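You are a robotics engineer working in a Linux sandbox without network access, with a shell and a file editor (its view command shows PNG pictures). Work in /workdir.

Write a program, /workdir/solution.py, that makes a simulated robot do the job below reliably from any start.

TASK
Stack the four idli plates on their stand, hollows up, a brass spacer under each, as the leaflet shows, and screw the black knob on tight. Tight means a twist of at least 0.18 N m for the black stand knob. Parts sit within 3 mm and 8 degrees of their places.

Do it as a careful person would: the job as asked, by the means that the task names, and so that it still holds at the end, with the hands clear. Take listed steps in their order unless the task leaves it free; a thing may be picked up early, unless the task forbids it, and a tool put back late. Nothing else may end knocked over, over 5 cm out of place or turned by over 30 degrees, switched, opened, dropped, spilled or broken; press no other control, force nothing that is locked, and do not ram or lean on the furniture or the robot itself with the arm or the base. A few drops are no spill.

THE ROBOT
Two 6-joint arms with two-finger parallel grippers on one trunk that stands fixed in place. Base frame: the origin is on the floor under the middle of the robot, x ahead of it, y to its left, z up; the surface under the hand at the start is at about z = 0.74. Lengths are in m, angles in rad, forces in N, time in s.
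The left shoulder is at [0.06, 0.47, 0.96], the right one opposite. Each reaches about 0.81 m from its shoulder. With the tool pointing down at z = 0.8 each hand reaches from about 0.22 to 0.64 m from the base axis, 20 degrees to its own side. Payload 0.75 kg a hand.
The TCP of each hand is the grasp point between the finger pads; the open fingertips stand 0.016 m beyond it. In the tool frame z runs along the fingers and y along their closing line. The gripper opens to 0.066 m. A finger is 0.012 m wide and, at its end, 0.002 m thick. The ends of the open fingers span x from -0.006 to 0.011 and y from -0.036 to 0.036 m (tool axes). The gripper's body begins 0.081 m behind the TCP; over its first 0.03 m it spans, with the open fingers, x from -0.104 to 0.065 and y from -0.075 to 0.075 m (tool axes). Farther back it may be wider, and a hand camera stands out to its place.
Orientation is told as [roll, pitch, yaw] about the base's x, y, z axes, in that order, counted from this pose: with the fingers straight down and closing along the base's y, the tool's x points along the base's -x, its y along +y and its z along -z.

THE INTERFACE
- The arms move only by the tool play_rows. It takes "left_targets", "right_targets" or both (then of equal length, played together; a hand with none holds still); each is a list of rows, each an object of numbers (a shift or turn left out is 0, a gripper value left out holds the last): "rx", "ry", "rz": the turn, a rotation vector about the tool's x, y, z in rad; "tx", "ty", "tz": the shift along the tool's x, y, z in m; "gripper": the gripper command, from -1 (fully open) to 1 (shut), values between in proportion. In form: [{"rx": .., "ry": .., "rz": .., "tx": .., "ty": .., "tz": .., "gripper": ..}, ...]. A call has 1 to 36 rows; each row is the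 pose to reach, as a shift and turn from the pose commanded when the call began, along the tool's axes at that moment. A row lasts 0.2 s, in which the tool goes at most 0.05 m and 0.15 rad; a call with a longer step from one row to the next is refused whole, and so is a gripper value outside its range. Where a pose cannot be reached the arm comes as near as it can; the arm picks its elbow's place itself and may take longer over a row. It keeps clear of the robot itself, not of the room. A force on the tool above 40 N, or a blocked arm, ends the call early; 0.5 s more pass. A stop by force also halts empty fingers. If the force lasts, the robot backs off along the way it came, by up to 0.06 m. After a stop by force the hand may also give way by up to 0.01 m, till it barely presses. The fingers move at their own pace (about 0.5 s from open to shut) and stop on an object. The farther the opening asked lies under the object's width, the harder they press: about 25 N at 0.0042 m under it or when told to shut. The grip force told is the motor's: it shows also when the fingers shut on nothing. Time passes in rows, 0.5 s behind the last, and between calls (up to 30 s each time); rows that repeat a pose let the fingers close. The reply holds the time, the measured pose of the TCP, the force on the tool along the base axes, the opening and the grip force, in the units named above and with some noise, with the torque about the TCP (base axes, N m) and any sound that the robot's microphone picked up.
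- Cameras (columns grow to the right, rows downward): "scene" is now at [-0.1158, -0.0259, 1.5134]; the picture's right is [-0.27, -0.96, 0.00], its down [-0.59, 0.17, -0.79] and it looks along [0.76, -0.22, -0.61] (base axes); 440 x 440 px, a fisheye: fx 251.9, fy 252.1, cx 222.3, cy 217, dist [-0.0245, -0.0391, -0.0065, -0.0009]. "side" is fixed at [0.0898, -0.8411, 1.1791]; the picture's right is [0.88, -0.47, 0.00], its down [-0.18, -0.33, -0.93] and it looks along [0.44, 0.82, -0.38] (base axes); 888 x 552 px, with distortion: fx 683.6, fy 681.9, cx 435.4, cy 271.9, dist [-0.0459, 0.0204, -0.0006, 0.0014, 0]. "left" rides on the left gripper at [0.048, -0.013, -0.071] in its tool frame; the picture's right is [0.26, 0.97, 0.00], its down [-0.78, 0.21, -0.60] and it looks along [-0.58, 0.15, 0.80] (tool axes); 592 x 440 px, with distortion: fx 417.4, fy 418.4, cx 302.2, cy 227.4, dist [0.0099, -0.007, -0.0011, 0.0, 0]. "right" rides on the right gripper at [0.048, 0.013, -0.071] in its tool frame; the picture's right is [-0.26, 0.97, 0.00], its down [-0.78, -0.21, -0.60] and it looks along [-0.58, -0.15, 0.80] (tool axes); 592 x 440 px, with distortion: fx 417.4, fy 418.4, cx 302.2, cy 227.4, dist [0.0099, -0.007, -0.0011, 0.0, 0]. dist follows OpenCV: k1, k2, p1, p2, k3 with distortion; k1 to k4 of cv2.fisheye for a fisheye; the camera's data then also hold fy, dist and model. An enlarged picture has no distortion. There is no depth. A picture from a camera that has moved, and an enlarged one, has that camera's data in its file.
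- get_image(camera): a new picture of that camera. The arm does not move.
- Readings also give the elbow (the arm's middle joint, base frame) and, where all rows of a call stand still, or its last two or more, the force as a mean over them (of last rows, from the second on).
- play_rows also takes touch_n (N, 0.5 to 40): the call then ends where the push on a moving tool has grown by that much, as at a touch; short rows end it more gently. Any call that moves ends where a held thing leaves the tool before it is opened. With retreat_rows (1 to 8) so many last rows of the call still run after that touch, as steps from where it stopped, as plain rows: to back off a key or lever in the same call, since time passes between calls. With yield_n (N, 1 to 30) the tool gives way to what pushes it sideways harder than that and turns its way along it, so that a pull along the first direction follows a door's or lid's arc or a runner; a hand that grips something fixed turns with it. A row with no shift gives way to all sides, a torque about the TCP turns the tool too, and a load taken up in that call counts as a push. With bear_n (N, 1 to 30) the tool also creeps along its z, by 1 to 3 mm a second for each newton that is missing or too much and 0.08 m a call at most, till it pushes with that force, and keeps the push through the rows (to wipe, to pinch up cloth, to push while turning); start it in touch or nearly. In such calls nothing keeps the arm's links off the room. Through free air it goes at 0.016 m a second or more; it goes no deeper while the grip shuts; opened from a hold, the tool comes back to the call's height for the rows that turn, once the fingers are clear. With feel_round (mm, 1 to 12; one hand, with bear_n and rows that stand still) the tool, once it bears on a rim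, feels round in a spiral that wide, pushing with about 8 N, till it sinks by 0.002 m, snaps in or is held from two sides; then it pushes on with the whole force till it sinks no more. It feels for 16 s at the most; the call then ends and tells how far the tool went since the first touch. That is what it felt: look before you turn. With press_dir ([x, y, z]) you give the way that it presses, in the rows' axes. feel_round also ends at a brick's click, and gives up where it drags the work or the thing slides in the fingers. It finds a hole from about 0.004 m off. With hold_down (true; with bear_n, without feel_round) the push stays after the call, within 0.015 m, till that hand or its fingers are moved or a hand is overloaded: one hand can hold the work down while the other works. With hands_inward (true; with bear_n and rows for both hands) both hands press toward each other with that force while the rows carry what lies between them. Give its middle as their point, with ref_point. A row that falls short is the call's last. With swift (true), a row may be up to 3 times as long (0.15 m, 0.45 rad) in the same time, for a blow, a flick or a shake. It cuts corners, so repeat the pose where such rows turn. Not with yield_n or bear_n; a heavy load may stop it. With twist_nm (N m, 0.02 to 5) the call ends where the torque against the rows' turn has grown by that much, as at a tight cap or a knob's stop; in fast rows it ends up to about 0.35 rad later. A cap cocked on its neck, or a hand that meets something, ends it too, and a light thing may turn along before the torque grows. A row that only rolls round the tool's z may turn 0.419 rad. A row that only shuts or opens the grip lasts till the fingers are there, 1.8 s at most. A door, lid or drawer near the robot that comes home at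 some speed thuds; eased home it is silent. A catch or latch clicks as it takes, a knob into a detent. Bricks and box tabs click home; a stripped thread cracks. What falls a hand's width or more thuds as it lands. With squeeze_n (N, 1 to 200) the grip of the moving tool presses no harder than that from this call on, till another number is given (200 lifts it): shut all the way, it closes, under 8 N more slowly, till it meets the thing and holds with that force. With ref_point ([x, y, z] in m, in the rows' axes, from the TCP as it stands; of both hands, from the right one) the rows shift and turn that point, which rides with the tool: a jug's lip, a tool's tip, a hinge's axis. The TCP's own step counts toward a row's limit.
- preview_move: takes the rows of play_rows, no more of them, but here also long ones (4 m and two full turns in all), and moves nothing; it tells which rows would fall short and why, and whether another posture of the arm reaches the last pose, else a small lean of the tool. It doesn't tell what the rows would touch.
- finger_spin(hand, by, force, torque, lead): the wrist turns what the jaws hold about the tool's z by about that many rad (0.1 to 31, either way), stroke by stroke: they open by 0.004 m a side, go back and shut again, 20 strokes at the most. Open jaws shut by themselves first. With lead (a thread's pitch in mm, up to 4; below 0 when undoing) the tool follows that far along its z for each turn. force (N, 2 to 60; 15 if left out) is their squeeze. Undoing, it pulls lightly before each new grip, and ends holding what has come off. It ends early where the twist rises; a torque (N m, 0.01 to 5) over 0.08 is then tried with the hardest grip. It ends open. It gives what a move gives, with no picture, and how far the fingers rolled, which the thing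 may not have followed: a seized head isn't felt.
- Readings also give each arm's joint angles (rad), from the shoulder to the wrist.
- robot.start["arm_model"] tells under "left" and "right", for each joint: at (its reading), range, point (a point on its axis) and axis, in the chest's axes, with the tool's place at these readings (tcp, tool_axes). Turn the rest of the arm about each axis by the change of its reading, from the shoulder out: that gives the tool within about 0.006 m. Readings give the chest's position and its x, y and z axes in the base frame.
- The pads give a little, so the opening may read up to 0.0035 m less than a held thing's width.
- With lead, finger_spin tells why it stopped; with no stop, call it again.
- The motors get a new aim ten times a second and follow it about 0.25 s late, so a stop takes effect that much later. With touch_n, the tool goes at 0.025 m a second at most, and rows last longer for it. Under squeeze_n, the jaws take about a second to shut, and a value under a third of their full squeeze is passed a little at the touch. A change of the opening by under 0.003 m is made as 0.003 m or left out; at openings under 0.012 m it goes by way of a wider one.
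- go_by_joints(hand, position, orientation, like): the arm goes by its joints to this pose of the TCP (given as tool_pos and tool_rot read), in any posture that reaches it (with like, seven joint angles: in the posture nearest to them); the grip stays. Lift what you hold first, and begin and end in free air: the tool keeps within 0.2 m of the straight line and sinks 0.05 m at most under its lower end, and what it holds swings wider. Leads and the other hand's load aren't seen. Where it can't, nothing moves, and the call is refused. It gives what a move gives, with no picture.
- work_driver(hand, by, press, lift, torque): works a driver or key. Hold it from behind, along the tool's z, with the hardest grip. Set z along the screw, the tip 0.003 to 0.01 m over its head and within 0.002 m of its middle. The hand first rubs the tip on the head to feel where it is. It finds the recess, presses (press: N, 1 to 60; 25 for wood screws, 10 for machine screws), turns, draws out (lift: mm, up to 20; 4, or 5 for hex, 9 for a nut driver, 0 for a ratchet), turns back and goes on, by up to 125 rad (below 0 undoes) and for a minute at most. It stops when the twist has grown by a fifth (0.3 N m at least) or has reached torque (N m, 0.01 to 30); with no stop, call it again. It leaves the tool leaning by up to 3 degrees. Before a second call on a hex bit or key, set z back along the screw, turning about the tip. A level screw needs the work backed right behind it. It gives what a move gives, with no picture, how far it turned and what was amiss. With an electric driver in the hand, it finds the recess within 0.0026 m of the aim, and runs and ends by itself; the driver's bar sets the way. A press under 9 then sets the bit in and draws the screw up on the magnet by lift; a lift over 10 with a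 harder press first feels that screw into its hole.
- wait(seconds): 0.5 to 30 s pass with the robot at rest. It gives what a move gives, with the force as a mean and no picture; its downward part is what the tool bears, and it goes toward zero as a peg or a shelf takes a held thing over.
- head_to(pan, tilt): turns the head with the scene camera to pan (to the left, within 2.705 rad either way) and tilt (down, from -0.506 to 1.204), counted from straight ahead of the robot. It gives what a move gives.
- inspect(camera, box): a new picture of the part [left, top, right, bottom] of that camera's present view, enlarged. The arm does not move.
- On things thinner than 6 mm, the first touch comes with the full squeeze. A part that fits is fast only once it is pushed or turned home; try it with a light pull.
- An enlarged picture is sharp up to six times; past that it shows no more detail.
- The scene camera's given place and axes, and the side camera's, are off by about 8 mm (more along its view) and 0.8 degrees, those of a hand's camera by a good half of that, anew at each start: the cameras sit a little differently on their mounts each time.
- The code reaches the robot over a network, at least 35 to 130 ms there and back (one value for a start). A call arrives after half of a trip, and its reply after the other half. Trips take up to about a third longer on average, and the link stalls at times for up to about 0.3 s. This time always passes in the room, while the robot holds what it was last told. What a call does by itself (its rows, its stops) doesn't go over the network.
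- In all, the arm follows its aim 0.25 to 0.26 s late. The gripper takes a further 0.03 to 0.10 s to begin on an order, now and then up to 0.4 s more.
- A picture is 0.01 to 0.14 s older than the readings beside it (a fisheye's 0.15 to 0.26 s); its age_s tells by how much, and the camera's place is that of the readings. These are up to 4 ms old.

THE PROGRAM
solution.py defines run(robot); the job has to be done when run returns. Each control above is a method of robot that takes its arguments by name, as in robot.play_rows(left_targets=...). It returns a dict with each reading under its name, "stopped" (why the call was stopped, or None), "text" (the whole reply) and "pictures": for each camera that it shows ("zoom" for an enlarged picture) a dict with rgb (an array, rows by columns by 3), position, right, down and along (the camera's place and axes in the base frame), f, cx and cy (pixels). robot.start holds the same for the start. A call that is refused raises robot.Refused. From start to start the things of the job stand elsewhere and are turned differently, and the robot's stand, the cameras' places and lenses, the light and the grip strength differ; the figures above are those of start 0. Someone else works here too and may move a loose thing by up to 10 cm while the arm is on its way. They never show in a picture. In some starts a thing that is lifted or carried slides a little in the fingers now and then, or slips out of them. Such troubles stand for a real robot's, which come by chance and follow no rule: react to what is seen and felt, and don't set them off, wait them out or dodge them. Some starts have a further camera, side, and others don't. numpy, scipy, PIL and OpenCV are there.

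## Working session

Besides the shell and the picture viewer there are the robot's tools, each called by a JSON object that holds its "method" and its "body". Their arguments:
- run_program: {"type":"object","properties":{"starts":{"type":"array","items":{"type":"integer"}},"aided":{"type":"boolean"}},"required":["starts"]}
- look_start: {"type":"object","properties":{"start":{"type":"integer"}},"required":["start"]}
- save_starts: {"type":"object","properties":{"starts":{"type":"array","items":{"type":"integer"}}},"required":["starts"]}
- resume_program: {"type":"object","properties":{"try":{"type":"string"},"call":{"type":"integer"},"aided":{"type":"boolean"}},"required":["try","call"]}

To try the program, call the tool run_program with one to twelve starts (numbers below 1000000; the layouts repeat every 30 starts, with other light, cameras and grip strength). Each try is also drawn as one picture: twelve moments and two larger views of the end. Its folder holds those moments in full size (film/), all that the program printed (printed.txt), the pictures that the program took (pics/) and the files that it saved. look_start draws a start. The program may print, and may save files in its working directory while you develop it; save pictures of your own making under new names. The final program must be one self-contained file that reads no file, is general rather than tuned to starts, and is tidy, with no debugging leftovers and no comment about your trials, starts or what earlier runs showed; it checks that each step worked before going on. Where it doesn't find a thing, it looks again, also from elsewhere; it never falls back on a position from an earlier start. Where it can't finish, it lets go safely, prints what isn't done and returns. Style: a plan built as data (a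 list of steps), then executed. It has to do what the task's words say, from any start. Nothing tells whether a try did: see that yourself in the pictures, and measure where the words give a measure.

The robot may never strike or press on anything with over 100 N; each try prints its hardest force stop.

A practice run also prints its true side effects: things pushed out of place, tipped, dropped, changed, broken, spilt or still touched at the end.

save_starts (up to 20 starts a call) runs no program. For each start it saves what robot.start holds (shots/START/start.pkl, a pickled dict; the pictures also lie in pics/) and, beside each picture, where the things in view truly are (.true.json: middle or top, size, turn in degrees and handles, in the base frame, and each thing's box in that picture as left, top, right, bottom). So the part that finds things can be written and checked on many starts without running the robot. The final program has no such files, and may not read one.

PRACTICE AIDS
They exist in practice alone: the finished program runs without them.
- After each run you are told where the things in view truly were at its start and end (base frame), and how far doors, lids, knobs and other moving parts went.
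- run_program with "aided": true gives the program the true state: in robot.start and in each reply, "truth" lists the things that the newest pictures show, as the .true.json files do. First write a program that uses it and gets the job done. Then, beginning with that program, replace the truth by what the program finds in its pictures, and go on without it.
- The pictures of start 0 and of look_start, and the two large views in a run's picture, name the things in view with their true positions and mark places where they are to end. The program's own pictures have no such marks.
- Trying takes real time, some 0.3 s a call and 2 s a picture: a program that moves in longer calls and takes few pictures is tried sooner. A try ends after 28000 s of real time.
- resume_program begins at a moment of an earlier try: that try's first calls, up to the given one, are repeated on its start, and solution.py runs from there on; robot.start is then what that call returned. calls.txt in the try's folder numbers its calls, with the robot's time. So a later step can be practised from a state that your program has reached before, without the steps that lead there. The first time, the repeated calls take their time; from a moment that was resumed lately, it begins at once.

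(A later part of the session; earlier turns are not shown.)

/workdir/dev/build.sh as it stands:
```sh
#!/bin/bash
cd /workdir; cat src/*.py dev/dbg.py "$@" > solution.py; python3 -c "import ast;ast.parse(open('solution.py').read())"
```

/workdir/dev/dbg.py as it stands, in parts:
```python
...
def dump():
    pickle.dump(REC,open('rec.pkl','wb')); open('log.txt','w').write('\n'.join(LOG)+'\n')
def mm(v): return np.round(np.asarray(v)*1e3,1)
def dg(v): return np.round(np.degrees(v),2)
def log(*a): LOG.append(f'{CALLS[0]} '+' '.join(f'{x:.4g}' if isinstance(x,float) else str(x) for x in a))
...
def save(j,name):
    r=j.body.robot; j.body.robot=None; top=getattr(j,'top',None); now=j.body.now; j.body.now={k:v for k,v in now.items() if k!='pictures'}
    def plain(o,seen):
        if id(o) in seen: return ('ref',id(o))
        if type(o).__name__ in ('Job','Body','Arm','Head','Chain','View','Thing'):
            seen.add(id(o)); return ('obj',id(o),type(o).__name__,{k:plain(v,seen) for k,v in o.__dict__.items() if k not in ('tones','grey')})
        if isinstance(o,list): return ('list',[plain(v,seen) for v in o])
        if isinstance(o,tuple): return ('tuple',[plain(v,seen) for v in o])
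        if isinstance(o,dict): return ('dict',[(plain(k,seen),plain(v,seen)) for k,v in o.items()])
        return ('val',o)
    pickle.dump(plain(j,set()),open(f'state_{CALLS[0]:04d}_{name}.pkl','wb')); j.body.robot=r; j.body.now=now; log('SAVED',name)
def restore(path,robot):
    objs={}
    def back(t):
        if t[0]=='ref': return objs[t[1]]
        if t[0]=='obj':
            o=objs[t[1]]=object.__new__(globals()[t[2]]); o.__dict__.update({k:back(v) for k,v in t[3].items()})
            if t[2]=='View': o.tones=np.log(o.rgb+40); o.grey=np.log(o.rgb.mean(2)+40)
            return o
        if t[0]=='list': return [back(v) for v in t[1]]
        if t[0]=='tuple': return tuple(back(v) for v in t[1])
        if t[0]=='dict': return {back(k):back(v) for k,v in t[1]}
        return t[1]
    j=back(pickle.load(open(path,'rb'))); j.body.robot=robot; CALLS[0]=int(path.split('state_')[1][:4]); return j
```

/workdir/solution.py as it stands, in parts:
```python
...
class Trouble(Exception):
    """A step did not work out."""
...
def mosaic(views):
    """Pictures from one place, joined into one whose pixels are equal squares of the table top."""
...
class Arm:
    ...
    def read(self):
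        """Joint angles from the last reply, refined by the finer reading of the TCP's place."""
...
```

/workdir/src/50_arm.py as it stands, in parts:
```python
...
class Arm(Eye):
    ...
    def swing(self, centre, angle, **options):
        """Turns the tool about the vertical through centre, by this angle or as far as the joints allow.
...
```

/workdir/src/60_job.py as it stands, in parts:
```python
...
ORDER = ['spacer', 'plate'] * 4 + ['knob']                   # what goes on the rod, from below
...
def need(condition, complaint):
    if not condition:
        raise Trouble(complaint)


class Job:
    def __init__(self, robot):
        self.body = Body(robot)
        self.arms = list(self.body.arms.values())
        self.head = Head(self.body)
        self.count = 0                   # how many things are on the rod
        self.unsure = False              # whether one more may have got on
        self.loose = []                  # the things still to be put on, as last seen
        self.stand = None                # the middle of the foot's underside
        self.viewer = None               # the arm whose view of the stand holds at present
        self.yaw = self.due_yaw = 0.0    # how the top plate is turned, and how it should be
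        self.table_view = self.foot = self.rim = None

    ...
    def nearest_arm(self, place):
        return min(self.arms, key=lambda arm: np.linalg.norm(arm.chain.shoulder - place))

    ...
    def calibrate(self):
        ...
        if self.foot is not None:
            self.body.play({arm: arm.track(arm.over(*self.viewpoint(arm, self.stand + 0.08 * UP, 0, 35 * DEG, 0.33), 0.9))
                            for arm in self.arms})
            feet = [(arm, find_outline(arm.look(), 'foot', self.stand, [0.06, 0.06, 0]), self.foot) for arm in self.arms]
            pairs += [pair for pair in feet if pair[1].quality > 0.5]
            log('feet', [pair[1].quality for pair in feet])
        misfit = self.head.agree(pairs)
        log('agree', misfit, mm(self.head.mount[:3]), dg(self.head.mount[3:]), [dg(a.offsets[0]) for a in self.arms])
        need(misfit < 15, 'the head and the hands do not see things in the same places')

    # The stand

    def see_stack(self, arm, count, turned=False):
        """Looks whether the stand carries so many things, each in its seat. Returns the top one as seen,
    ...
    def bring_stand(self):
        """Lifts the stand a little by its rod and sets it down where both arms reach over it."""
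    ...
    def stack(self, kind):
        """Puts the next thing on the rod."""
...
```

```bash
        others = [(t.base, PLATE_RADIUS if t.kind == 'plate' else WIDTH[t.kind] / 2, t.base[2] + HEIGHT[t.kind])
                  for t in self.loose if np.linalg.norm(t.base - thing.base) > 0.012]
        others += [(self.stand, PLATE_RADIUS, SEATS[self.count]), (self.stand, 0.02, 2.0)]
        return min(np.maximum(np.linalg.norm((points - base)[:, :2], axis=1) - radius, points[:, 2] - top).min()
                   for base, radius, top in others)

    def placing_axes(self, arm, held):
        """Tool axes that set a held thing upright over the rod, a plate turned against the one below."""
        R = frame_of(hand_frame(0, 0) @ held.axis).T @ hand_frame(0, 0)
        swing = arm.bearing(self.tip) - heading_of(R)
        if held.kind == 'plate' and self.count > 1:
            swing += wrap(self.due_yaw + THIRD / 2 - azimuth_of((R @ held.axes)[:, 0]) - swing, THIRD)
        return turn(UP * swing) @ R

    def choose_grip(self, arm, thing):
        """The tool's axes for taking a thing such that it can be put on the rod as well."""
        point, options = GRIP_POINT[thing.kind], []
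        for tilt in (0, 12, 25, 41) if thing.kind == 'knob' else (25, 33, 41, 50):
            for aside in np.arange(-150, 151, 10) * DEG:
                R = frame_of(thing.axis) @ hand_frame(arm.bearing(thing.base) + aside, tilt * DEG)
                p = thing.at(GRIP_HEIGHT[thing.kind]) - R @ point
                held = Thing(thing.kind, R.T @ (thing.base - p), R.T @ thing.axes)
                S = self.placing_axes(arm, held)
                joints = [arm.joints_for(*pose) for pose in ((p, R), (p + 0.04 * UP, R), (self.tip + 0.02 * UP - S @ held.base, S))]
                if any(q is None or q[2] < 0.35 for q in joints):
                    continue
                options.append((0.12 * tilt + 0.5 * abs(aside) + 2 * wrap(heading_of(S) - arm.bearing(self.tip)) ** 2
                                + sum(15 * max(0.4 - q[4], 0) + 3 * max(0.9 - q[2], 0) for q in joints)
                                + 400 * max(0.012 - self.clearance(thing, p, R), 0), R, tilt, aside, joints))
        need(options, f'the {thing.kind} is out of reach')
        best = min(options, key=lambda option: option[0])
        log('grip', best[0], best[2], dg(best[3]), best[4][0].round(2), best[4][2].round(2))
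        return best[1]

    def look_at(self, arm, thing):
        """A loose thing as the hand's camera sees it from a little way off."""
        for aside in (0, 0.6):
            self.travel(arm, *self.viewpoint(arm, thing.at(MIDDLE[thing.kind]), aside, 50 * DEG, 0.22), opening=OPEN)
            if thing.kind == 'plate':
                seen = find_plate(arm.look(), thing.base, 0.03)
            else:
                seen = find_outline(arm.look(ball(thing.base, 0.04)), thing.kind, thing.base, [0.012, 0.012, 0.005])
            if seen is not None: log('look', thing.kind, mm(seen.base - thing.base), dg(seen.axis[:2]), seen.quality)
            if seen is not None and seen.quality > 0.6:
                return seen
        raise Trouble(f'the {thing.kind} is not where it was')

    def look_closely(self, arm, thing):
        """A thing just ahead of the fingers, or between them."""
        view = arm.look(ball(thing.at(GRIP_HEIGHT[thing.kind]), 0.025))
        seen = find_outline(view, thing.kind, thing.base, [0.005, 0.005, 0.002], thing.axes)
        log('close', mm(seen.base - thing.base), seen.quality)
        need(seen.quality > 0.45, f'the {thing.kind} is not before the fingers')
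        return seen

    def shut_on(self, arm, thing):
        arm.stay(3, 0)
        log('width', arm.opening)
        need(-0.005 < arm.opening - WIDTH[thing.kind] < 0.002, f'the fingers did not close on the {thing.kind}')

    def grasp(self, arm, thing, R, height):
        """Comes down on a thing from a height and grips it. Returns the thing as last seen."""
        point = GRIP_POINT[thing.kind]
        arm.go(*arm.over(thing.at(GRIP_HEIGHT[thing.kind] + 0.03) - R @ point, R, height), opening=WIDTH[thing.kind] + 0.014)
        thing = self.look_closely(arm, thing)
        grip = thing.at(GRIP_HEIGHT[thing.kind])
        arm.go((grip + 0.012 * UP - R @ point, R), step=0.01)
        arm.settle(point, grip + 0.012 * UP, R, 0.002, 0.004)
        arm.go((grip - R @ point, R), step=0.004)
        miss = arm.settle(point, grip, R, 0.0009, 0.0009)
        log('settle', mm(miss))
        need(np.linalg.norm(miss) < 0.003, f'the fingers do not get to the {thing.kind}')
        self.shut_on(arm, thing)
        return thing

    def pick(self, arm, thing):
        seen = self.look_at(arm, thing)
        seen = self.grasp(arm, seen, self.choose_grip(arm, seen), TRAY + 0.07)
        p, R = arm.pose()
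        arm.held, arm.origin = Thing(seen.kind, R.T @ (seen.base - p) * [1, 0, 1], R.T @ seen.axes), seen
        self.loose.remove(thing)
        arm.go((p + 0.04 * UP, R), step=0.012)
        self.see_held(arm)

    def see_held(self, arm):
        """Looks how the held thing sits in the fingers now."""
        kind, (p, R) = arm.held.kind, arm.pose()
        base, axes = p + R @ arm.held.base, R @ arm.held.axes
        view = arm.look(ball(base + GRIP_HEIGHT[kind] * axes[:, 2], 0.025))
        seen = find_outline(view, kind, base, [0.005] * 3, axes, 0.03 if kind == 'knob' else 0.1)
        log('held', mm(R.T @ (seen.base - base)), dg(turn_of(seen.axes @ axes.T)), seen.quality, arm.opening)
        need(seen.quality > 0.5, f'the {kind} has slid in the fingers')
        if kind == 'plate':
            seen = find_held_plate(arm.look(), seen) or seen
            log('  vents', mm(R.T @ (seen.base - base)), dg(turn_of(seen.axes @ axes.T)), seen.quality)
        arm.held = Thing(kind, R.T @ (seen.base - p), R.T @ seen.axes)

    def put_back(self, arm):
        """Sets the held thing down where it came from."""
        R = arm.origin.axes @ arm.held.axes.T
        p = arm.origin.base - R @ arm.held.base
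        self.travel(arm, p + 0.03 * UP, R, step=0.025)
        arm.go((p + 0.01 * UP, R), step=0.008)
        arm.settle(arm.held.base, arm.origin.at(0.006), R, 0.002, 0.002)
        arm.go((p, R), step=0.003, hold=1)

    def let_go(self, arm, height):
        """Opens the fingers and takes them straight up to a height."""
        arm.stay(2, min(arm.opening + 0.016, OPEN))
        arm.held = None
        p, R = arm.pose()
        if p[2] < height:
            arm.go((arm.within_reach(p + 0.03 * UP, R), R), (arm.within_reach(np.r_[p[:2], max(height, p[2] + 0.03)], R), R), step=0.02)

    # Putting a thing on the rod

    def find_bore(self, arm, aim, R):
        """Brings the held thing's bore down over the rod's tip. Returns whether it went on."""
        mouth = arm.held.base
        arm.go((aim + 0.006 * UP - R @ mouth, R), step=0.005)
        log('hover', mm(arm.settle(mouth, aim + 0.004 * UP, R, 0.0005, 0.0015)))
        depths = []
        while len(depths) < 6 or depths[-1] > depths[-5] + 0.001:
            miss = aim - arm.point(mouth)
            log('  press', mm(miss), self.body.now[arm.side + '_force'])
            if miss[2] > 0.0045:
                return True
            depths.append(miss[2])
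            arm.nudge(mouth, np.r_[0.8 * miss[:2], -0.002], R)
        return False

    def lower(self, arm, height, R):
        """Slides the held thing down the rod until its underside is at a height."""
        mouth = arm.held.base
        start = arm.point(mouth)[2]
        for z in np.linspace(start, height, 2 + int((start - height) / 0.03))[1:]:
            arm.go((np.r_[self.stand[:2], z] - R @ mouth, R), step=0.008)
            log('  lower', mm(np.r_[self.stand[:2], z] - arm.point(mouth)), self.body.now[arm.side + '_force'])

    def put_on(self, arm):
        kind, R = arm.held.kind, self.placing_axes(arm, arm.held)
        self.travel(arm, self.tip + 0.02 * UP - R @ arm.held.base, R, step=0.025)
        self.viewer, self.unsure = None, True
        for offset in FEEL:
            need(self.stand_is_still_there(), 'the stand has been moved')
            self.see_held(arm)
            R = self.placing_axes(arm, arm.held)
            if self.find_bore(arm, self.tip + offset, R):
                break
            arm.go((self.tip + 0.025 * UP - R @ arm.held.base, R), step=0.008)
        else:
            raise Trouble(f'the {kind} does not go on the rod')
        if kind == 'knob':
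            arm.swing(self.tip, -math.pi, **arm.pressing(6))
            arm.stay(4, **arm.pressing(1))
        else:
            self.lower(arm, TIP - HEIGHT[kind] - 0.012, R)
            rod = find_rod(arm.look(ball(self.tip - 0.01 * UP, 0.02)), self.tip, 0.008, 0.002)
            log('through', rod.quality)
            need(rod.quality > 0.4, f'the rod does not come through the {kind}')
            self.lower(arm, max(SEATS[self.count], TIP - ROD_ROOM - GRIP_HEIGHT[kind]), R)
        self.let_go(arm, TIP + 0.04)

    def note_stacked(self, arm):
        """Looks whether the next thing sits on the rod, and counts it if so."""
        new_plate = ORDER[self.count] == 'plate'
        if not self.see_stack(arm, self.count + 1, new_plate):
            return False
        if new_plate:
            self.due_yaw = self.due_yaw + THIRD / 2 if self.count > 1 else self.yaw
        self.count, self.unsure = self.count + 1, False
        return True

    def stack(self, kind):
        """Puts the next thing on the rod."""
        if self.unsure and self.note_stacked(self.nearest_arm(self.stand)):
            return
        self.unsure = False
        thing = self.choose(kind)
        arm = self.nearest_arm(thing.base)
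        self.find_tip(arm)
        self.pick(arm, thing)
        self.put_on(arm)
        need(self.note_stacked(arm), f'the {kind} is not in its seat')

    def stagger(self):
        """Turns the top plate on the rod, if need be, so that its hollows lie between those below."""
        for _ in range(3):
            error = wrap(self.yaw - self.due_yaw, THIRD)
            log('stagger', dg(error))
            if abs(error) < 3 * DEG:
                return
            arm = self.nearest_arm(self.stand)
            plate = self.see_stack(arm, self.count)
            need(plate, 'the stand is not as it was')
            plate.axes = turn(UP * plate.yaw)
            R = self.least_tilt(arm, self.tip + 0.02 * UP, error / 2, GRIP_POINT['plate'], (25, 33, 41))
            plate = self.grasp(arm, plate, R, TIP + 0.04)
            arm.swing(plate.base, -error)
            self.let_go(arm, TIP + 0.04)
            need(self.see_stack(arm, self.count, True), 'the plate is not in its seat')
        need(abs(wrap(self.yaw - self.due_yaw, THIRD)) < 5 * DEG, 'the plate is not turned as the leaflet shows')

    # The knob

    def press_home(self, arm, knob):
        """Turns the knob on in small steps, pressing the stand onto the table so that it does not turn along.
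        Returns the twist that was reached."""
        arm.stay(6, **arm.pressing(12))
        twists = [0.0]
        for _ in range(20):
            arm.swing(knob.base, -0.08, **arm.pressing(12))
            twists.append(arm.twist())
            if np.mean(twists[-2:]) > AIM_TWIST:
                break
        arm.stay(5, **arm.pressing(1))
        log('twists', np.round(twists, 2))
        return np.median(twists[-3:])

    def tighten(self):
        """Runs the knob down stroke by stroke, and then turns it tight."""
        arm = self.nearest_arm(self.stand)
        knob = self.see_stack(arm, self.count)
        need(knob, 'the knob is not on the rod')
        grip = knob.at(GRIP_HEIGHT['knob'])
        R = self.least_tilt(arm, grip + 0.01 * UP, 0, SCREW_POINT, (0, 15, 25, 35), 0.3)
        tilt = math.acos(-R[2, 2])
        self.travel(arm, arm.within_reach(grip + 0.03 * UP - R @ SCREW_POINT, R), R, opening=WIDTH['knob'] + 0.016)
        knob = self.look_closely(arm, knob)
        arm.go((knob.at(GRIP_HEIGHT['knob']) - R @ SCREW_POINT, R), step=0.008)
        seated, turned = False, 0.0
        while turned < 70:
            arm.swing(knob.base, 2 * math.pi)
            knob = self.look_closely(arm, Thing('knob', knob.base))
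            miss = arm.settle(SCREW_POINT, knob.at(GRIP_HEIGHT['knob']), hand_frame(heading_of(arm.pose()[1]), tilt), 0.0007, 0.002, 6)
            log('stroke', turned, mm(knob.base - self.tip), mm(miss))
            self.shut_on(arm, knob)
            if seated:
                twist = self.press_home(arm, knob)
                seated, turned = twist > 0.15, turned + 5
            else:
                angle, stopped = arm.swing(arm.point(SCREW_POINT), -2 * math.pi, twist_nm=0.12)
                twist, turned = 0.0, turned + max(-angle, 1.0)
                seated = stopped is not None or turned > 45
            arm.stay(2, WIDTH['knob'] + 0.016)
            if twist > ENOUGH_TWIST:
                break
        self.let_go(arm, TIP + 0.06)
        need(twist > ENOUGH_TWIST, 'the knob does not get tight')
        knob = self.see_stack(arm, self.count)
        need(knob and knob.base[2] < SEATS[-2] + 0.003, 'the knob is not down on the top plate')
        print(f'The knob is tight: the wrist read {twist:.2f} N m.')

    # After trouble

    def withdraw(self):
        """Sets down what the hands hold, or leaves it on the rod if it is on, and takes them away."""
        for arm in self.arms:
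            if arm.held is not None and arm.opening > WIDTH[arm.held.kind] - 0.006:
                self.put_back(arm)
            if arm.opening < OPEN - 0.005:
                self.let_go(arm, TRAY + 0.09)
            arm.held = None
        self.park()

    def recover(self):
        self.withdraw()
        self.survey()
        if self.rim is not None:
            self.bring_stand()


PLAN = ([('find the parts', Job.survey),
         ('calibrate the arms and cameras', Job.calibrate),
         ('find the parts exactly', Job.survey),
         ('bring the stand within reach', Job.bring_stand)]
        + [step for n in (1, 2, 3, 4) for step in ((f'put spacer {n} on the rod', Job.stack, 'spacer'),
                                                   (f'put plate {n} on the rod', Job.stack, 'plate'),
                                                   (f'stagger plate {n}', Job.stagger))]
        + [('set the knob on the rod', Job.stack, 'knob'),
           ('screw the knob tight', Job.tighten),
           ('take the hands clear', Job.park)])
ATTEMPTS = 5


def carry_out(job, text, action, *arguments):
    """Does one step of the plan, starting it afresh after trouble. Returns whether it worked."""
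    for attempt in range(ATTEMPTS):
        try:
            if attempt:
                job.recover()
            action(job, *arguments)
            return True
        except (Trouble, np.linalg.LinAlgError) as trouble:
            print(f'Trouble in the step "{text}": {trouble}')
            log('TROUBLE', text, trouble, traceback.format_exc().count('\n'))
    return False


def run(robot):
    job = Job(robot)
    for number, step in enumerate(PLAN):
        if not carry_out(job, *step):
            carry_out(job, 'let go', Job.withdraw)
            print('Not done: ' + '; '.join(text for text, *_ in PLAN[number:]))
            return
    print('Done.')


EOF
cat > dev/full.py <<'EOF'
_carry=carry_out
def carry_out(job,text,*a):
    log('=====',text,job.body.now['time']); ok=_carry(job,text,*a)
    if ok and not text.startswith('stagger'): save(job,str([s[0] for s in PLAN].index(text)+1) if text!='let go' else 'x')
    return ok
run=guarded(run)
EOF
sed -i "s/def guarded(f):/def guarded(f):/" dev/dbg.py; grep -n "top=getattr" dev/dbg.py; df -h /workdir /tmp | tail -2; du -sh runs/011_start0; ls -la runs/011_start0/state_0405_p7.pkl runs/011_start0/rec.pkl
```

```text
38:    r=j.body.robot; j.body.robot=None; top=getattr(j,'top',None); now=j.body.now; j.body.now={k:v for k,v in now.items() if k!='pictures'}
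/dev/vda        252G  2.6G   79G   4% /
/dev/vda        252G  2.6G   79G   4% /
381M	runs/011_start0
-rw-r--r-- 1 agent agent 37790846 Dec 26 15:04 runs/011_start0/rec.pkl
-rw-r--r-- 1 agent agent 31707736 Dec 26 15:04 runs/011_start0/state_0405_p7.pkl
```

```bash
cd /workdir && python3 - <<'EOF'
def sub(path,old,new):
    s=open(path).read(); assert s.count(old)==1,(path,old,s.count(old)); open(path,'w').write(s.replace(old,new))
J='src/60_job.py'
sub(J,"""        if kind == 'knob':
            arm.swing(self.tip""","""        if kind == 'knob':
            arm.held = None
            arm.swing(self.tip""")
sub(J,'''"""Sets down what the hands hold, or leaves it on the rod if it is on, and takes them away."""''','''"""Sets down what the hands hold, and takes them away."""''')
sub(J,"if self.rim is not None:\n            self.bring_stand()","if self.calibrated:\n            self.bring_stand()")
sub(J,"        self.count = 0                   # how many","        self.calibrated = False\n        self.count = 0                   # how many")
sub(J,"""'the head and the hands do not see things in the same places')
""","""'the head and the hands do not see things in the same places')
        self.calibrated = True
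""")
sub(J,"""        arm = self.nearest_arm(self.stand)
        knob = self.see_stack(arm, self.count)
        need(knob, 'the knob is not on the rod')
""","""        if self.count < len(ORDER):
            self.stack('knob')
        arm = self.nearest_arm(self.stand)
        knob = self.see_stack(arm, self.count)
        if knob is None:
            self.count, self.unsure = self.count - 1, True
            raise Trouble('the knob is not on the rod')
""")
D='dev/dbg.py'
sub(D,"{k:plain(v,seen) for k,v in o.__dict__.items() if k not in ('tones','grey')}","{k:plain(v.astype(np.uint8) if k=='rgb' else v,seen) for k,v in o.__dict__.items() if k not in ('tones','grey') and not (k=='points' and type(o).__name__=='View')}")
sub(D,"if t[2]=='View': o.tones=np.log(o.rgb+40); o.grey=np.log(o.rgb.mean(2)+40)","""if t[2]=='View':
                o.rgb=o.rgb.astype(np.float32); o.tones=np.log(o.rgb+40); o.grey=np.log(o.rgb.mean(2)+40)
                if hasattr(o,'seen'): o.points=mosaic([o]).points""")
sub(D,"j.body.robot=robot; CALLS[0]=int(path.split('state_')[1][:4]); return j","j.body.robot=robot; j.body.now=robot.start; [a.read() for a in j.arms]; CALLS[0]=int(path.split('state_')[1][:4]); return j")
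sub(D,"; log('SAVED',name)","; open('log.txt','w').write('\\n'.join(LOG)+'\\n')")
EOF
rm runs/011_start0/state_0[0-3]*; dev/build.sh dev/full.py && python3 -m pyflakes solution.py 2>&1 | head
```

```text
python3.13: No module named pyflakes
```

{"method": "run_program", "body": {"starts": [1,2,6], "aided": true}}

```text
start 1: the program ran to its end; ended at 753 s after 706 calls; force stops 0; side effects: none; picture: runs/016_start1/film.png
truly, at the start (base frame, m): idli stand foot middle [0.356, 0.02, 0.83], turned 163.0 degrees; brass spacer middle [0.301, 0.22, 0.751], turned -84.0 degrees; idli plate middle [0.327, 0.36, 0.755], turned -84.0 degrees; brass spacer middle [0.295, -0.225, 0.751], turned -90.0 degrees; idli plate middle [0.334, -0.362, 0.755], turned -65.0 degrees; brass spacer middle [0.361, 0.226, 0.751], turned -84.0 degrees; idli plate middle [0.507, 0.306, 0.755], turned -34.0 degrees; brass spacer middle [0.332, -0.22, 0.751], turned 58.0 degrees; idli plate middle [0.508, -0.29, 0.755], turned -15.0 degrees; black stand knob middle [0.489, -0.478, 0.754], turned -61.0 degrees; orange drying tray middle [0.42, -0.32, 0.746], turned -90.0 degrees; green drying tray middle [0.416, 0.327, 0.746], turned -84.0 degrees
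truly, at the end (base frame, m): idli stand foot middle [0.32, -0.029, 0.83], turned 24.0 degrees; brass spacer middle [0.32, -0.03, 0.839], turned 173.0 degrees; idli plate middle [0.32, -0.029, 0.858], turned 125.0 degrees; brass spacer middle [0.321, -0.03, 0.763], turned -168.0 degrees; idli plate middle [0.32, -0.028, 0.782], turned -116.0 degrees; brass spacer middle [0.321, -0.029, 0.877], turned 165.0 degrees; idli plate middle [0.321, -0.029, 0.896], turned -177.0 degrees; brass spacer middle [0.32, -0.028, 0.801], turned 76.0 degrees; idli plate middle [0.32, -0.029, 0.82], turned -176.0 degrees; black stand knob middle [0.32, -0.029, 0.922], turned -167.0 degrees; orange drying tray middle [0.42, -0.32, 0.746], turned -90.0 degrees; green drying tray middle [0.416, 0.327, 0.746], turned -84.0 degrees; yellow napkin middle [0.611, -0.61, 0.746], its own corners [[0.536, -0.608, 0.741], [0.434, -0.704, 0.742], [0.621, -0.548, 0.742], [0.805, -0.543, 0.749]], 54% lying open
Trouble in the step "put spacer 2 on the rod": the spacer is not where it was
Trouble in the step "put spacer 2 on the rod": stopped in row 1 (right hand): the held thing left the tool; the commanded pose is now the measured one
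Trouble in the step "put plate 3 on the rod": stopped in row 6 (left hand): the held thing left the tool; the commanded pose is now the measured one
The knob is tight: the wrist read 0.40 N m.
Done.

start 2: the program ran to its end; ended at 646 s after 611 calls; force stops 0; side effects: none; picture: runs/016_start2/film.png
truly, at the start (base frame, m): idli stand foot middle [0.358, 0.027, 0.83], turned 172.0 degrees; brass spacer middle [0.282, 0.197, 0.751], turned -91.0 degrees; idli plate middle [0.324, 0.334, 0.755], turned -91.0 degrees; brass spacer middle [0.374, -0.217, 0.751], turned -22.0 degrees; idli plate middle [0.332, -0.351, 0.755], turned -64.0 degrees; brass spacer middle [0.342, 0.196, 0.751], turned -91.0 degrees; idli plate middle [0.513, 0.252, 0.755], turned -5.0 degrees; brass spacer middle [0.332, -0.218, 0.751], turned -33.0 degrees; idli plate middle [0.505, -0.275, 0.755], turned -14.0 degrees; black stand knob middle [0.475, -0.403, 0.758], turned -89.0 degrees; orange drying tray middle [0.417, -0.307, 0.746], turned -89.0 degrees; green drying tray middle [0.409, 0.29, 0.746], turned -91.0 degrees; idli stand leaflet middle [0.732, -0.093, 0.873], turned -91.0 degrees
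truly, at the end (base frame, m): idli stand foot middle [0.315, -0.021, 0.83], turned 8.0 degrees; brass spacer middle [0.315, -0.02, 0.839], turned 145.0 degrees; idli plate middle [0.315, -0.021, 0.858], turned 96.0 degrees; brass spacer middle [0.316, -0.021, 0.801], turned -117.0 degrees; idli plate middle [0.315, -0.021, 0.782], turned -143.0 degrees; brass spacer middle [0.315, -0.021, 0.877], turned 136.0 degrees; idli plate middle [0.315, -0.021, 0.896], turned 156.0 degrees; brass spacer middle [0.315, -0.021, 0.763], turned -130.0 degrees; idli plate middle [0.315, -0.021, 0.82], turned -83.0 degrees; black stand knob middle [0.315, -0.021, 0.922], turned -129.0 degrees; orange drying tray middle [0.417, -0.307, 0.746], turned -89.0 degrees; green drying tray middle [0.409, 0.29, 0.746], turned -91.0 degrees; yellow napkin middle [0.611, -0.61, 0.746], its own corners [[0.536, -0.608, 0.741], [0.434, -0.704, 0.742], [0.621, -0.548, 0.742], [0.805, -0.543, 0.749]], 54% lying open
Trouble in the step "put plate 1 on the rod": the stand has been moved
The knob is tight: the wrist read 0.41 N m.
Done.

start 6: the program ran to its end; ended at 379 s after 375 calls; force stops 0; side effects: none; picture: runs/016_start6/film.png
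truly, at the start (base frame, m): idli stand foot middle [0.519, 0.027, 0.83], turned 1.0 degrees; brass spacer middle [0.43, 0.244, 0.751], turned -89.0 degrees; idli plate middle [0.467, 0.382, 0.755], turned -89.0 degrees; brass spacer middle [0.445, -0.175, 0.751], turned -14.0 degrees; idli plate middle [0.476, -0.313, 0.755], turned -60.0 degrees; brass spacer middle [0.49, 0.245, 0.751], turned -89.0 degrees; idli plate middle [0.642, 0.313, 0.755], turned -39.0 degrees; brass spacer middle [0.494, -0.166, 0.751], turned 77.0 degrees; idli plate middle [0.644, -0.227, 0.755], turned -10.0 degrees; black stand knob middle [0.621, -0.357, 0.758], turned -85.0 degrees; orange drying tray middle [0.559, -0.264, 0.746], turned -85.0 degrees
truly, at the end (base frame, m): idli stand foot middle [0.429, -0.062, 0.83], turned 0.0 degrees; idli plate middle [0.467, 0.382, 0.755], turned -89.0 degrees; brass spacer middle [0.43, -0.063, 0.763], turned -32.0 degrees; idli plate middle [0.476, -0.317, 0.755], turned -60.0 degrees; idli plate middle [0.642, 0.313, 0.755], turned -39.0 degrees; brass spacer middle [0.494, -0.166, 0.751], turned 77.0 degrees; idli plate middle [0.644, -0.227, 0.755], turned -10.0 degrees; black stand knob middle [0.622, -0.357, 0.758], turned -85.0 degrees; green drying tray middle [0.553, 0.341, 0.746], turned -89.0 degrees; orange drying tray middle [0.559, -0.264, 0.746], turned -85.0 degrees
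Trouble in the step "put plate 1 on the rod": the stand has been moved
Trouble in the step "put plate 1 on the rod": the stand has been moved
Trouble in the step "put plate 1 on the rod": the rod does not come through the plate
Trouble in the step "put plate 1 on the rod": the stand has been moved
Trouble in the step "put plate 1 on the rod": the stand has been moved
Not done: put plate 1 on the rod; stagger plate 1; put spacer 2 on the rod; put plate 2 on the rod; stagger plate 2; put spacer 3 on the rod; put plate 3 on the rod; stagger plate 3; put spacer 4 on the rod; put plate 4 on the rod; stagger plate 4; set the knob on the rod; screw the knob tight; take the hands clear
```

```bash
cd /workdir; grep -v "press\|lower\|  rod" runs/016_start1/log.txt | cut -c1-230 | head -190
```

```text
0 ===== find the parts 0
17 survey [372.1  32.3 740. ] [('spacer', array([317.4, 233.6]), 0.96), ('spacer', array([378. , 240.4]), 0.97), ('spacer', array([ 309. , -213.1]), 0.93), ('spacer', array([ 346.4, -207.9]), 0.95), ('plate', array([ 347.4, -348.8
17 ===== calibrate the arms and cameras 4.3
32 learn left 0.3773 [-0.    0.04  0.03 -2.54  0.1  -1.46] 5 5
32 learn right 0.1978 [-0.   -0.17  0.06  1.15  0.73 -0.2 ] 5 5
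35 feet [0.7169811320754716, 0.9528301886792453]
35 agree 5.992 [ 1.7  5.7 -5.8] [-0.51  0.73 -0.27] [1.1, -0.57]
35 ===== find the parts exactly 22.2
52 survey [355.   18.8 740. ] [('spacer', array([300.3, 218.8]), 0.97), ('spacer', array([359.9, 225. ]), 0.95), ('spacer', array([ 293.4, -226.1]), 0.96), ('spacer', array([ 330.5, -221. ]), 0.97), ('plate', array([ 505.5, -290.4
52 ===== bring the stand within reach 26.4
52 place [355.   18.8 740. ] [332.5 -21.2 740. ] 0.4584 0.01378 0.562 0.5249
54 foot [ 1.2 -4.2  0.1] 0.6981
59 rim [ 1.1 -2.4  0. ] 0.8875
59 rod [353.3  20.9] [-3.   6.3  0. ]
63 rod width 0.0053 30
64 lifted [ 0.1  2.3 16.8]
70 foot [ 2.8 -6.6  0.1] 0.6415
70 set down [ 4.7 -9.6  0. ]
70 ===== put spacer 1 on the rod 53.3
73 foot [0.5 8.1 0.1] 0.6226
78 rim [-0.4 -1.2  0. ] 0.9
78 rod [336.2 -25.4] [-1.5 -2.7  0. ]
80 look spacer [ 0.3  1.8 -0.3] [-0.02 -0.03] 1
80 grip 3.436 25 -50 [ 1.05  0.38  2.33 -1.09  0.43  2.08] [ 1.02  0.32  1.54 -0.02  0.84  0.  ]
82 close [ 0.9 -0.6  0.9] 0.9674
86 settle [0.3 0.7 0.5]
87 width 0.0167
89 held [0.2 0.1 0.2] [-0.08 -0.03 -0.  ] 0.9857 0.0167
91 rim [ 1.2  1.8 -0. ] 0.6125
92 held [-0.  -0.   0.1] [ 0.01 -0.04  0.  ] 0.9577 0.0167
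94 hover [-0.4  0.3  0.6]
100 through 0.8222
108 foot [-0.6  0.5  0.4] 0.8585
109 top spacer [-1.   1.3 -0.2] 0.8587
109 ===== put plate 1 on the rod 98.8
114 rim [-0.2 -1.2  0. ] 0.875
114 rod [335.7 -26. ] [ 0.2 -1.2  0. ]
116 look plate [0.1 0.6 0.3] [ 0.03 -0.03] 12
116 grip 3.436 25 -50 [ 0.66  0.25  2.5  -1.14  0.43  2.19] [ 1.02  0.3   1.52 -0.02  0.87  0.  ]
118 close [ 0.8 -0.3  0.3] 0.875
124 settle [-0.   0.8  0.3]
125 width 0.0192
127 held [-0.6  0.1  0.2] [-0.12 -0.55  0.  ] 0.9841 0.0192
128   vents [-0.6  0.1  0.2] [-0.06 -0.44 -0.06] 4
130 rim [2.7 0.4 0. ] 0.625
131 held [ 0.   0.  -0.1] [ 0.09 -0.09  0.  ] 0.9365 0.0192
132   vents [ 0.1  0.  -0.1] [-0.06  0.01  0.  ] 4
142 hover [-0.1 -0.1 -1.4]
153 through 0.5978
161 top plate [-0.6  0.6  0.4] [ 0.02 -0.01] 51.75 11
161 ===== stagger plate 1 152.6
161 stagger 0
161 ===== put spacer 2 on the rod 152.6
166 rim [ 2.5 -0.3 -0. ] 0.575
166 rod [335.3 -25.8] [ 0.1 -0.3  0. ]
168 look spacer [-4.1 14.7  1.1] [ 0. -0.] 0.06522
170 look spacer [-1.5 17.9 -3.2] [0.   0.02] 0.1087
170 TROUBLE put spacer 2 on the rod the spacer is not where it was 12
189 survey [334.9 -27.1 740. ] [('spacer', array([300.3, 218.8]), 0.97), ('spacer', array([359.9, 225. ]), 0.96), ('spacer', array([ 367.3, -258.8]), 0.93), ('plate', array([ 505.4, -290.4]), 12), ('plate', array([325.4, 359.5]), 
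189 place [334.9 -27.1 740. ] [334.9 -27.1 740. ] 0 0 0.5683 0.5212
191 top plate [0.2 1.3 0.3] [0.07 0.  ] -0.01 11
196 rim [ 2.6 -0.4 -0. ] 0.625
196 rod [335.1 -25.7] [-0.1  0.1  0. ]
198 look spacer [ 0.6  1.  -0.3] [-0.04 -0.04] 0.9674
198 grip 3.436 25 -50 [ 0.82  0.43  2.2  -0.97  0.46  1.93] [ 1.03  0.32  1.55 -0.02  0.83  0.  ]
200 close [ 0.4 -0.7  0.8] 0.9891
207 settle [0.1 0.3 0.4]
208 width 0.0161
210 held [-0.1  0.1 -0.1] [ 0.   -0.04 -0.  ] 0.9851 0.0161
211 STOPPED stopped in row 1 (right hand): the held thing left the tool; the commanded pose is now the measured one
211 TROUBLE put spacer 2 on the rod stopped in row 1 (right hand): the held thing left the tool; the commanded pose is now the measured one 22
232 survey [334.9 -27.1 740. ] [('spacer', array([300.3, 218.9]), 0.97), ('spacer', array([359.9, 225. ]), 0.96), ('spacer', array([ 317.7, -254.8]), 0.9), ('plate', array([ 505.5, -290.4]), 12), ('plate', array([325.4, 359.5]), 1
232 place [334.9 -27.1 740. ] [334.9 -27.1 740. ] 0 0 0.5683 0.5212
234 top plate [0.5 1.3 0.3] [0.03 0.01] -0.07 11
239 rim [ 2.9 -0.2 -0. ] 0.55
239 rod [334.9 -25.8] [-0.5 -0.   0. ]
241 look spacer [ 0.5  1.3 -0. ] [-0.04 -0.05] 0.7826
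241 grip 3.436 25 -50 [ 0.94  0.37  2.34 -1.09  0.43  2.09] [ 1.03  0.31  1.55 -0.02  0.83  0.  ]
243 close [ 0.9 -0.9  0.8] 0.7391
251 settle [0.  0.  0.3]
252 width 0.0158
254 held [0.2 0.1 0.4] [0.01 0.08 0.  ] 0.7167 0.0158
256 rim [-0.2 -0.2 -0. ] 0.5625
257 held [-0.   0.   0.1] [ 0.07  0.11 -0.  ] 0.75 0.0158
260 hover [-0.3 -0.   0.7]
265 through 0.875
273 top plate [-0.4 -0.8  0.5] [ 0.03 -0.02] 0.09 11
274 top spacer [ 0.2  1.1 -0. ] 0.7283
274 ===== put plate 2 on the rod 252.2
279 rim [ 2.8 -0.2 -0. ] 0.5875
279 rod [334.2 -26.9] [-0.3 -0.2  0. ]
281 look plate [ 1.  -0.2  0.6] [-0.06  0.03] 12
281 grip 3.488 25 50 [ 0.24  0.61  1.75  0.62  0.63 -1.52] [ 1.06  0.3   1.52 -0.12  0.88  0.24]
283 close [-0.2  0.6  0.7] 0.8889
292 settle [-0.2 -0.6 -0.6]
293 width 0.0194
295 held [-0.3  0.   0.5] [ 0.01 -0.26 -0.  ] 0.9524 0.0194
296   vents [-0.3  0.1  0.5] [-0.05 -0.12  0.53] 3
298 rim [-0.1 -0.3 -0. ] 0.5125
299 held [ 0.1  0.1 -0.2] [ 0.07 -0.    0.  ] 1 0.0194
300   vents [ 0.2  0.  -0.2] [-0.13  0.09 -0.09] 3
306 hover [ 0.3 -0.2  1.5]
313 through 0.5
320 top plate [0.9 1.2 0.6] [ 0.04 -0.11] 59.98 12
320 ===== stagger plate 2 301.1
320 stagger -0.02
320 ===== put spacer 3 on the rod 301.1
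323 top plate [-2.3 -0.8  3.7] [0.09 0.52] -0.12 12
328 rim [ 3.9 -1.8 -0. ] 0.525
328 rod [333.  -25.4] [0.2 1.2 0. ]
330 look spacer [-0.6 -0.1  0.9] [-0.04  0.11] 0.9783
330 grip 3.436 25 -50 [ 0.57  0.38  2.3   1.08  0.45 -2.02] [1.05 0.46 1.32 0.04 0.93 0.02]
332 close [-0.4 -0.2  0.3] 0.9022
336 settle [-0.6 -0.4  0.7]
337 width 0.0163
339 held [-0.6  0.3  0.2] [-0.21  0.08 -0.  ] 1 0.0163
341 rim [-0.  -0.4 -0. ] 0.55
342 held [ 0.1  0.  -0.1] [-0.1  -0.18  0.  ] 0.9508 0.0163
347 hover [ 0.2 -0.1  0.4]
353 through 0.6374
360 top plate [ 0.2 -1.2  4.1] [0.01 0.52] 0.09 12
362 top plate [ 0.2 -0.8  4. ] [0.1  0.41] 0.09 12
364 top plate [-0.5 -1.1  3.7] [0.04 0.56] 0.07 12
365 top spacer [ 0.1 -0.4  2.9] 0.8043
365 ===== put plate 3 on the rod 350.6
370 rim [ 4.1 -1.7 -0. ] 0.5125
370 rod [332.8 -25.4] [0.4 1.  0. ]
372 look plate [-0.1 -0.   0.9] [0.1 0.2] 10
372 grip 3.8 25 90 [ 0.66  0.34  2.3  -0.59  0.74  2.41] [ 1.03  0.45  1.29  0.1   0.97 -0.1 ]
374 close [-1.   0.9 -0.6] 0.9583
377 settle [ 0.2 -0.6  0.5]
378 width 0.0181
380 held [0.  0.4 0.1] [ 0.19  0.22 -0.  ] 1 0.0181
381   vents [0.1 0.3 0.1] [-0.11  0.09 -3.36] 4
382 STOPPED stopped in row 6 (left hand): the held thing left the tool; the commanded pose is now the measured one
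382 TROUBLE put plate 3 on the rod stopped in row 6 (left hand): the held thing left the tool; the commanded pose is now the measured one 22
396 survey [334.8 -27.1 740. ] [('spacer', array([359.8, 225.1]), 0.95), ('plate', array([505.2, 305.1]), 12), ('plate', array([311.7, 364.9]), 12), ('knob', array([ 482.7, -475.1]), 0.89)]
396 place [334.8 -27.1 740. ] [334.8 -27.1 740. ] 0 0 0.5683 0.5211
398 top plate [-1.9  1.2  3.6] [0.05 0.42] 0.02 12
399 top spacer [ 0.5 -0.3  2.8] 0.8043
404 rim [ 4.1 -2.1 -0. ] 0.5125
404 rod [332.9 -25. ] [0.1 1.  0. ]
406 look plate [-0.1  0.4  0.3] [0.09 0.12] 11
406 grip 3.539 25 -50 [ 0.08  0.22  2.57  1.22  0.43 -2.25] [ 1.01  0.46  1.27  0.18  0.99 -0.29]
408 close [ 0.3 -0.6 -0.2] 0.9583
413 settle [-0.5  0.7 -0.5]
414 width 0.0181
416 held [-0.1  0.5 -0. ] [-0.29 -0.41  0.  ] 0.9643 0.0181
417   vents [-0.1  0.5 -0. ] [-0.3  -0.39  0.15] 4
419 rim [-0.1 -0.3 -0. ] 0.4625
420 held [ 0.  -0.1 -0.1] [-0.11  0.11 -0.  ] 0.9643 0.0181
421   vents [ 0.  -0.1 -0.1] [-0.    0.14  0.06] 4
434 hover [ 0.8 -0.5  1. ]
444 through 0.9348
450 top plate [ 0.2 -0.8  4.1] [0.13 0.59] -58.79 11
452 top plate [-0.1 -0.3  3.9] [0.16 0.44] -58.74 12
452 ===== stagger plate 3 434.5
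452 stagger 1.26
452 ===== put spacer 4 on the rod 434.5
457 rim [ 4.3 -2.  -0. ] 0.5375
457 rod [332.6 -24.9] [-0.2  0.3  0. ]
459 look spacer [-0.1 -0.4  0.8] [-0.06  0.08] 1
459 grip 3.436 25 -50 [ 0.47  0.45  2.15  0.95  0.49 -1.85] [1.05 0.46 1.32 0.04 0.93 0.02]
461 close [-0.7 -0.   0.4] 0.9239
464 settle [ 0.4 -0.5  0.7]
465 width 0.0167
467 held [-0.2  0.3  0. ] [-0.15  0.16 -0.  ] 0.9848 0.0167
469 rim [-0.1 -0.4 -0. ] 0.5
470 held [ 0.1  0.  -0.1] [-0.1  -0.25  0.  ] 0.9692 0.0167
473 hover [ 0.3 -0.   0.3]
480 through 0.618
485 top plate [ 1.1 -1.6  4. ] [0.12 0.62] 1.32 11
487 top plate [ 0.6 -1.1  3.8] [0.14 0.47] 1.33 12
488 top spacer [ 0.1 -0.8  3.1] 0.8152
488 ===== put plate 4 on the rod 472.3
493 rim [ 2.3 -0.1  0. ] 0.4875
493 rod [334.3 -26. ] [1.1 0.  0. ]
495 look plate [ 0.2 -0.4  0.3] [-0.05  0.18] 12
495 grip 3.295 25 -30 [ 0.23  0.55  1.88  0.69  0.43 -1.16] [ 1.07  0.46  1.28 -0.03  0.98  0.21]
497 close [-0.2 -0.2 -0.1] 0.8333
509 settle [-0.1  0.6 -0.1]
510 width 0.0186
512 held [ 0.1  0.3 -0.4] [ 0.05 -0.18  0.  ] 0.9661 0.0186
513   vents [ 0.1  0.3 -0.4] [ 0.   -0.09 -0.09] 4
515 rim [-0.1 -0.4 -0. ] 0.4875
516 held [ 0.1 -0.  -0.1] [ 0.07  0.04 -0.  ] 0.9831 0.0186
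517   vents [ 0.1 -0.  -0.1] [0.08 0.03 0.11] 4
523 hover [-0.  -0.   1.1]
529 through 0.75
534 top plate [ 0.5 -2.2  3.8] [0.05 0.46] -53.74 12
```

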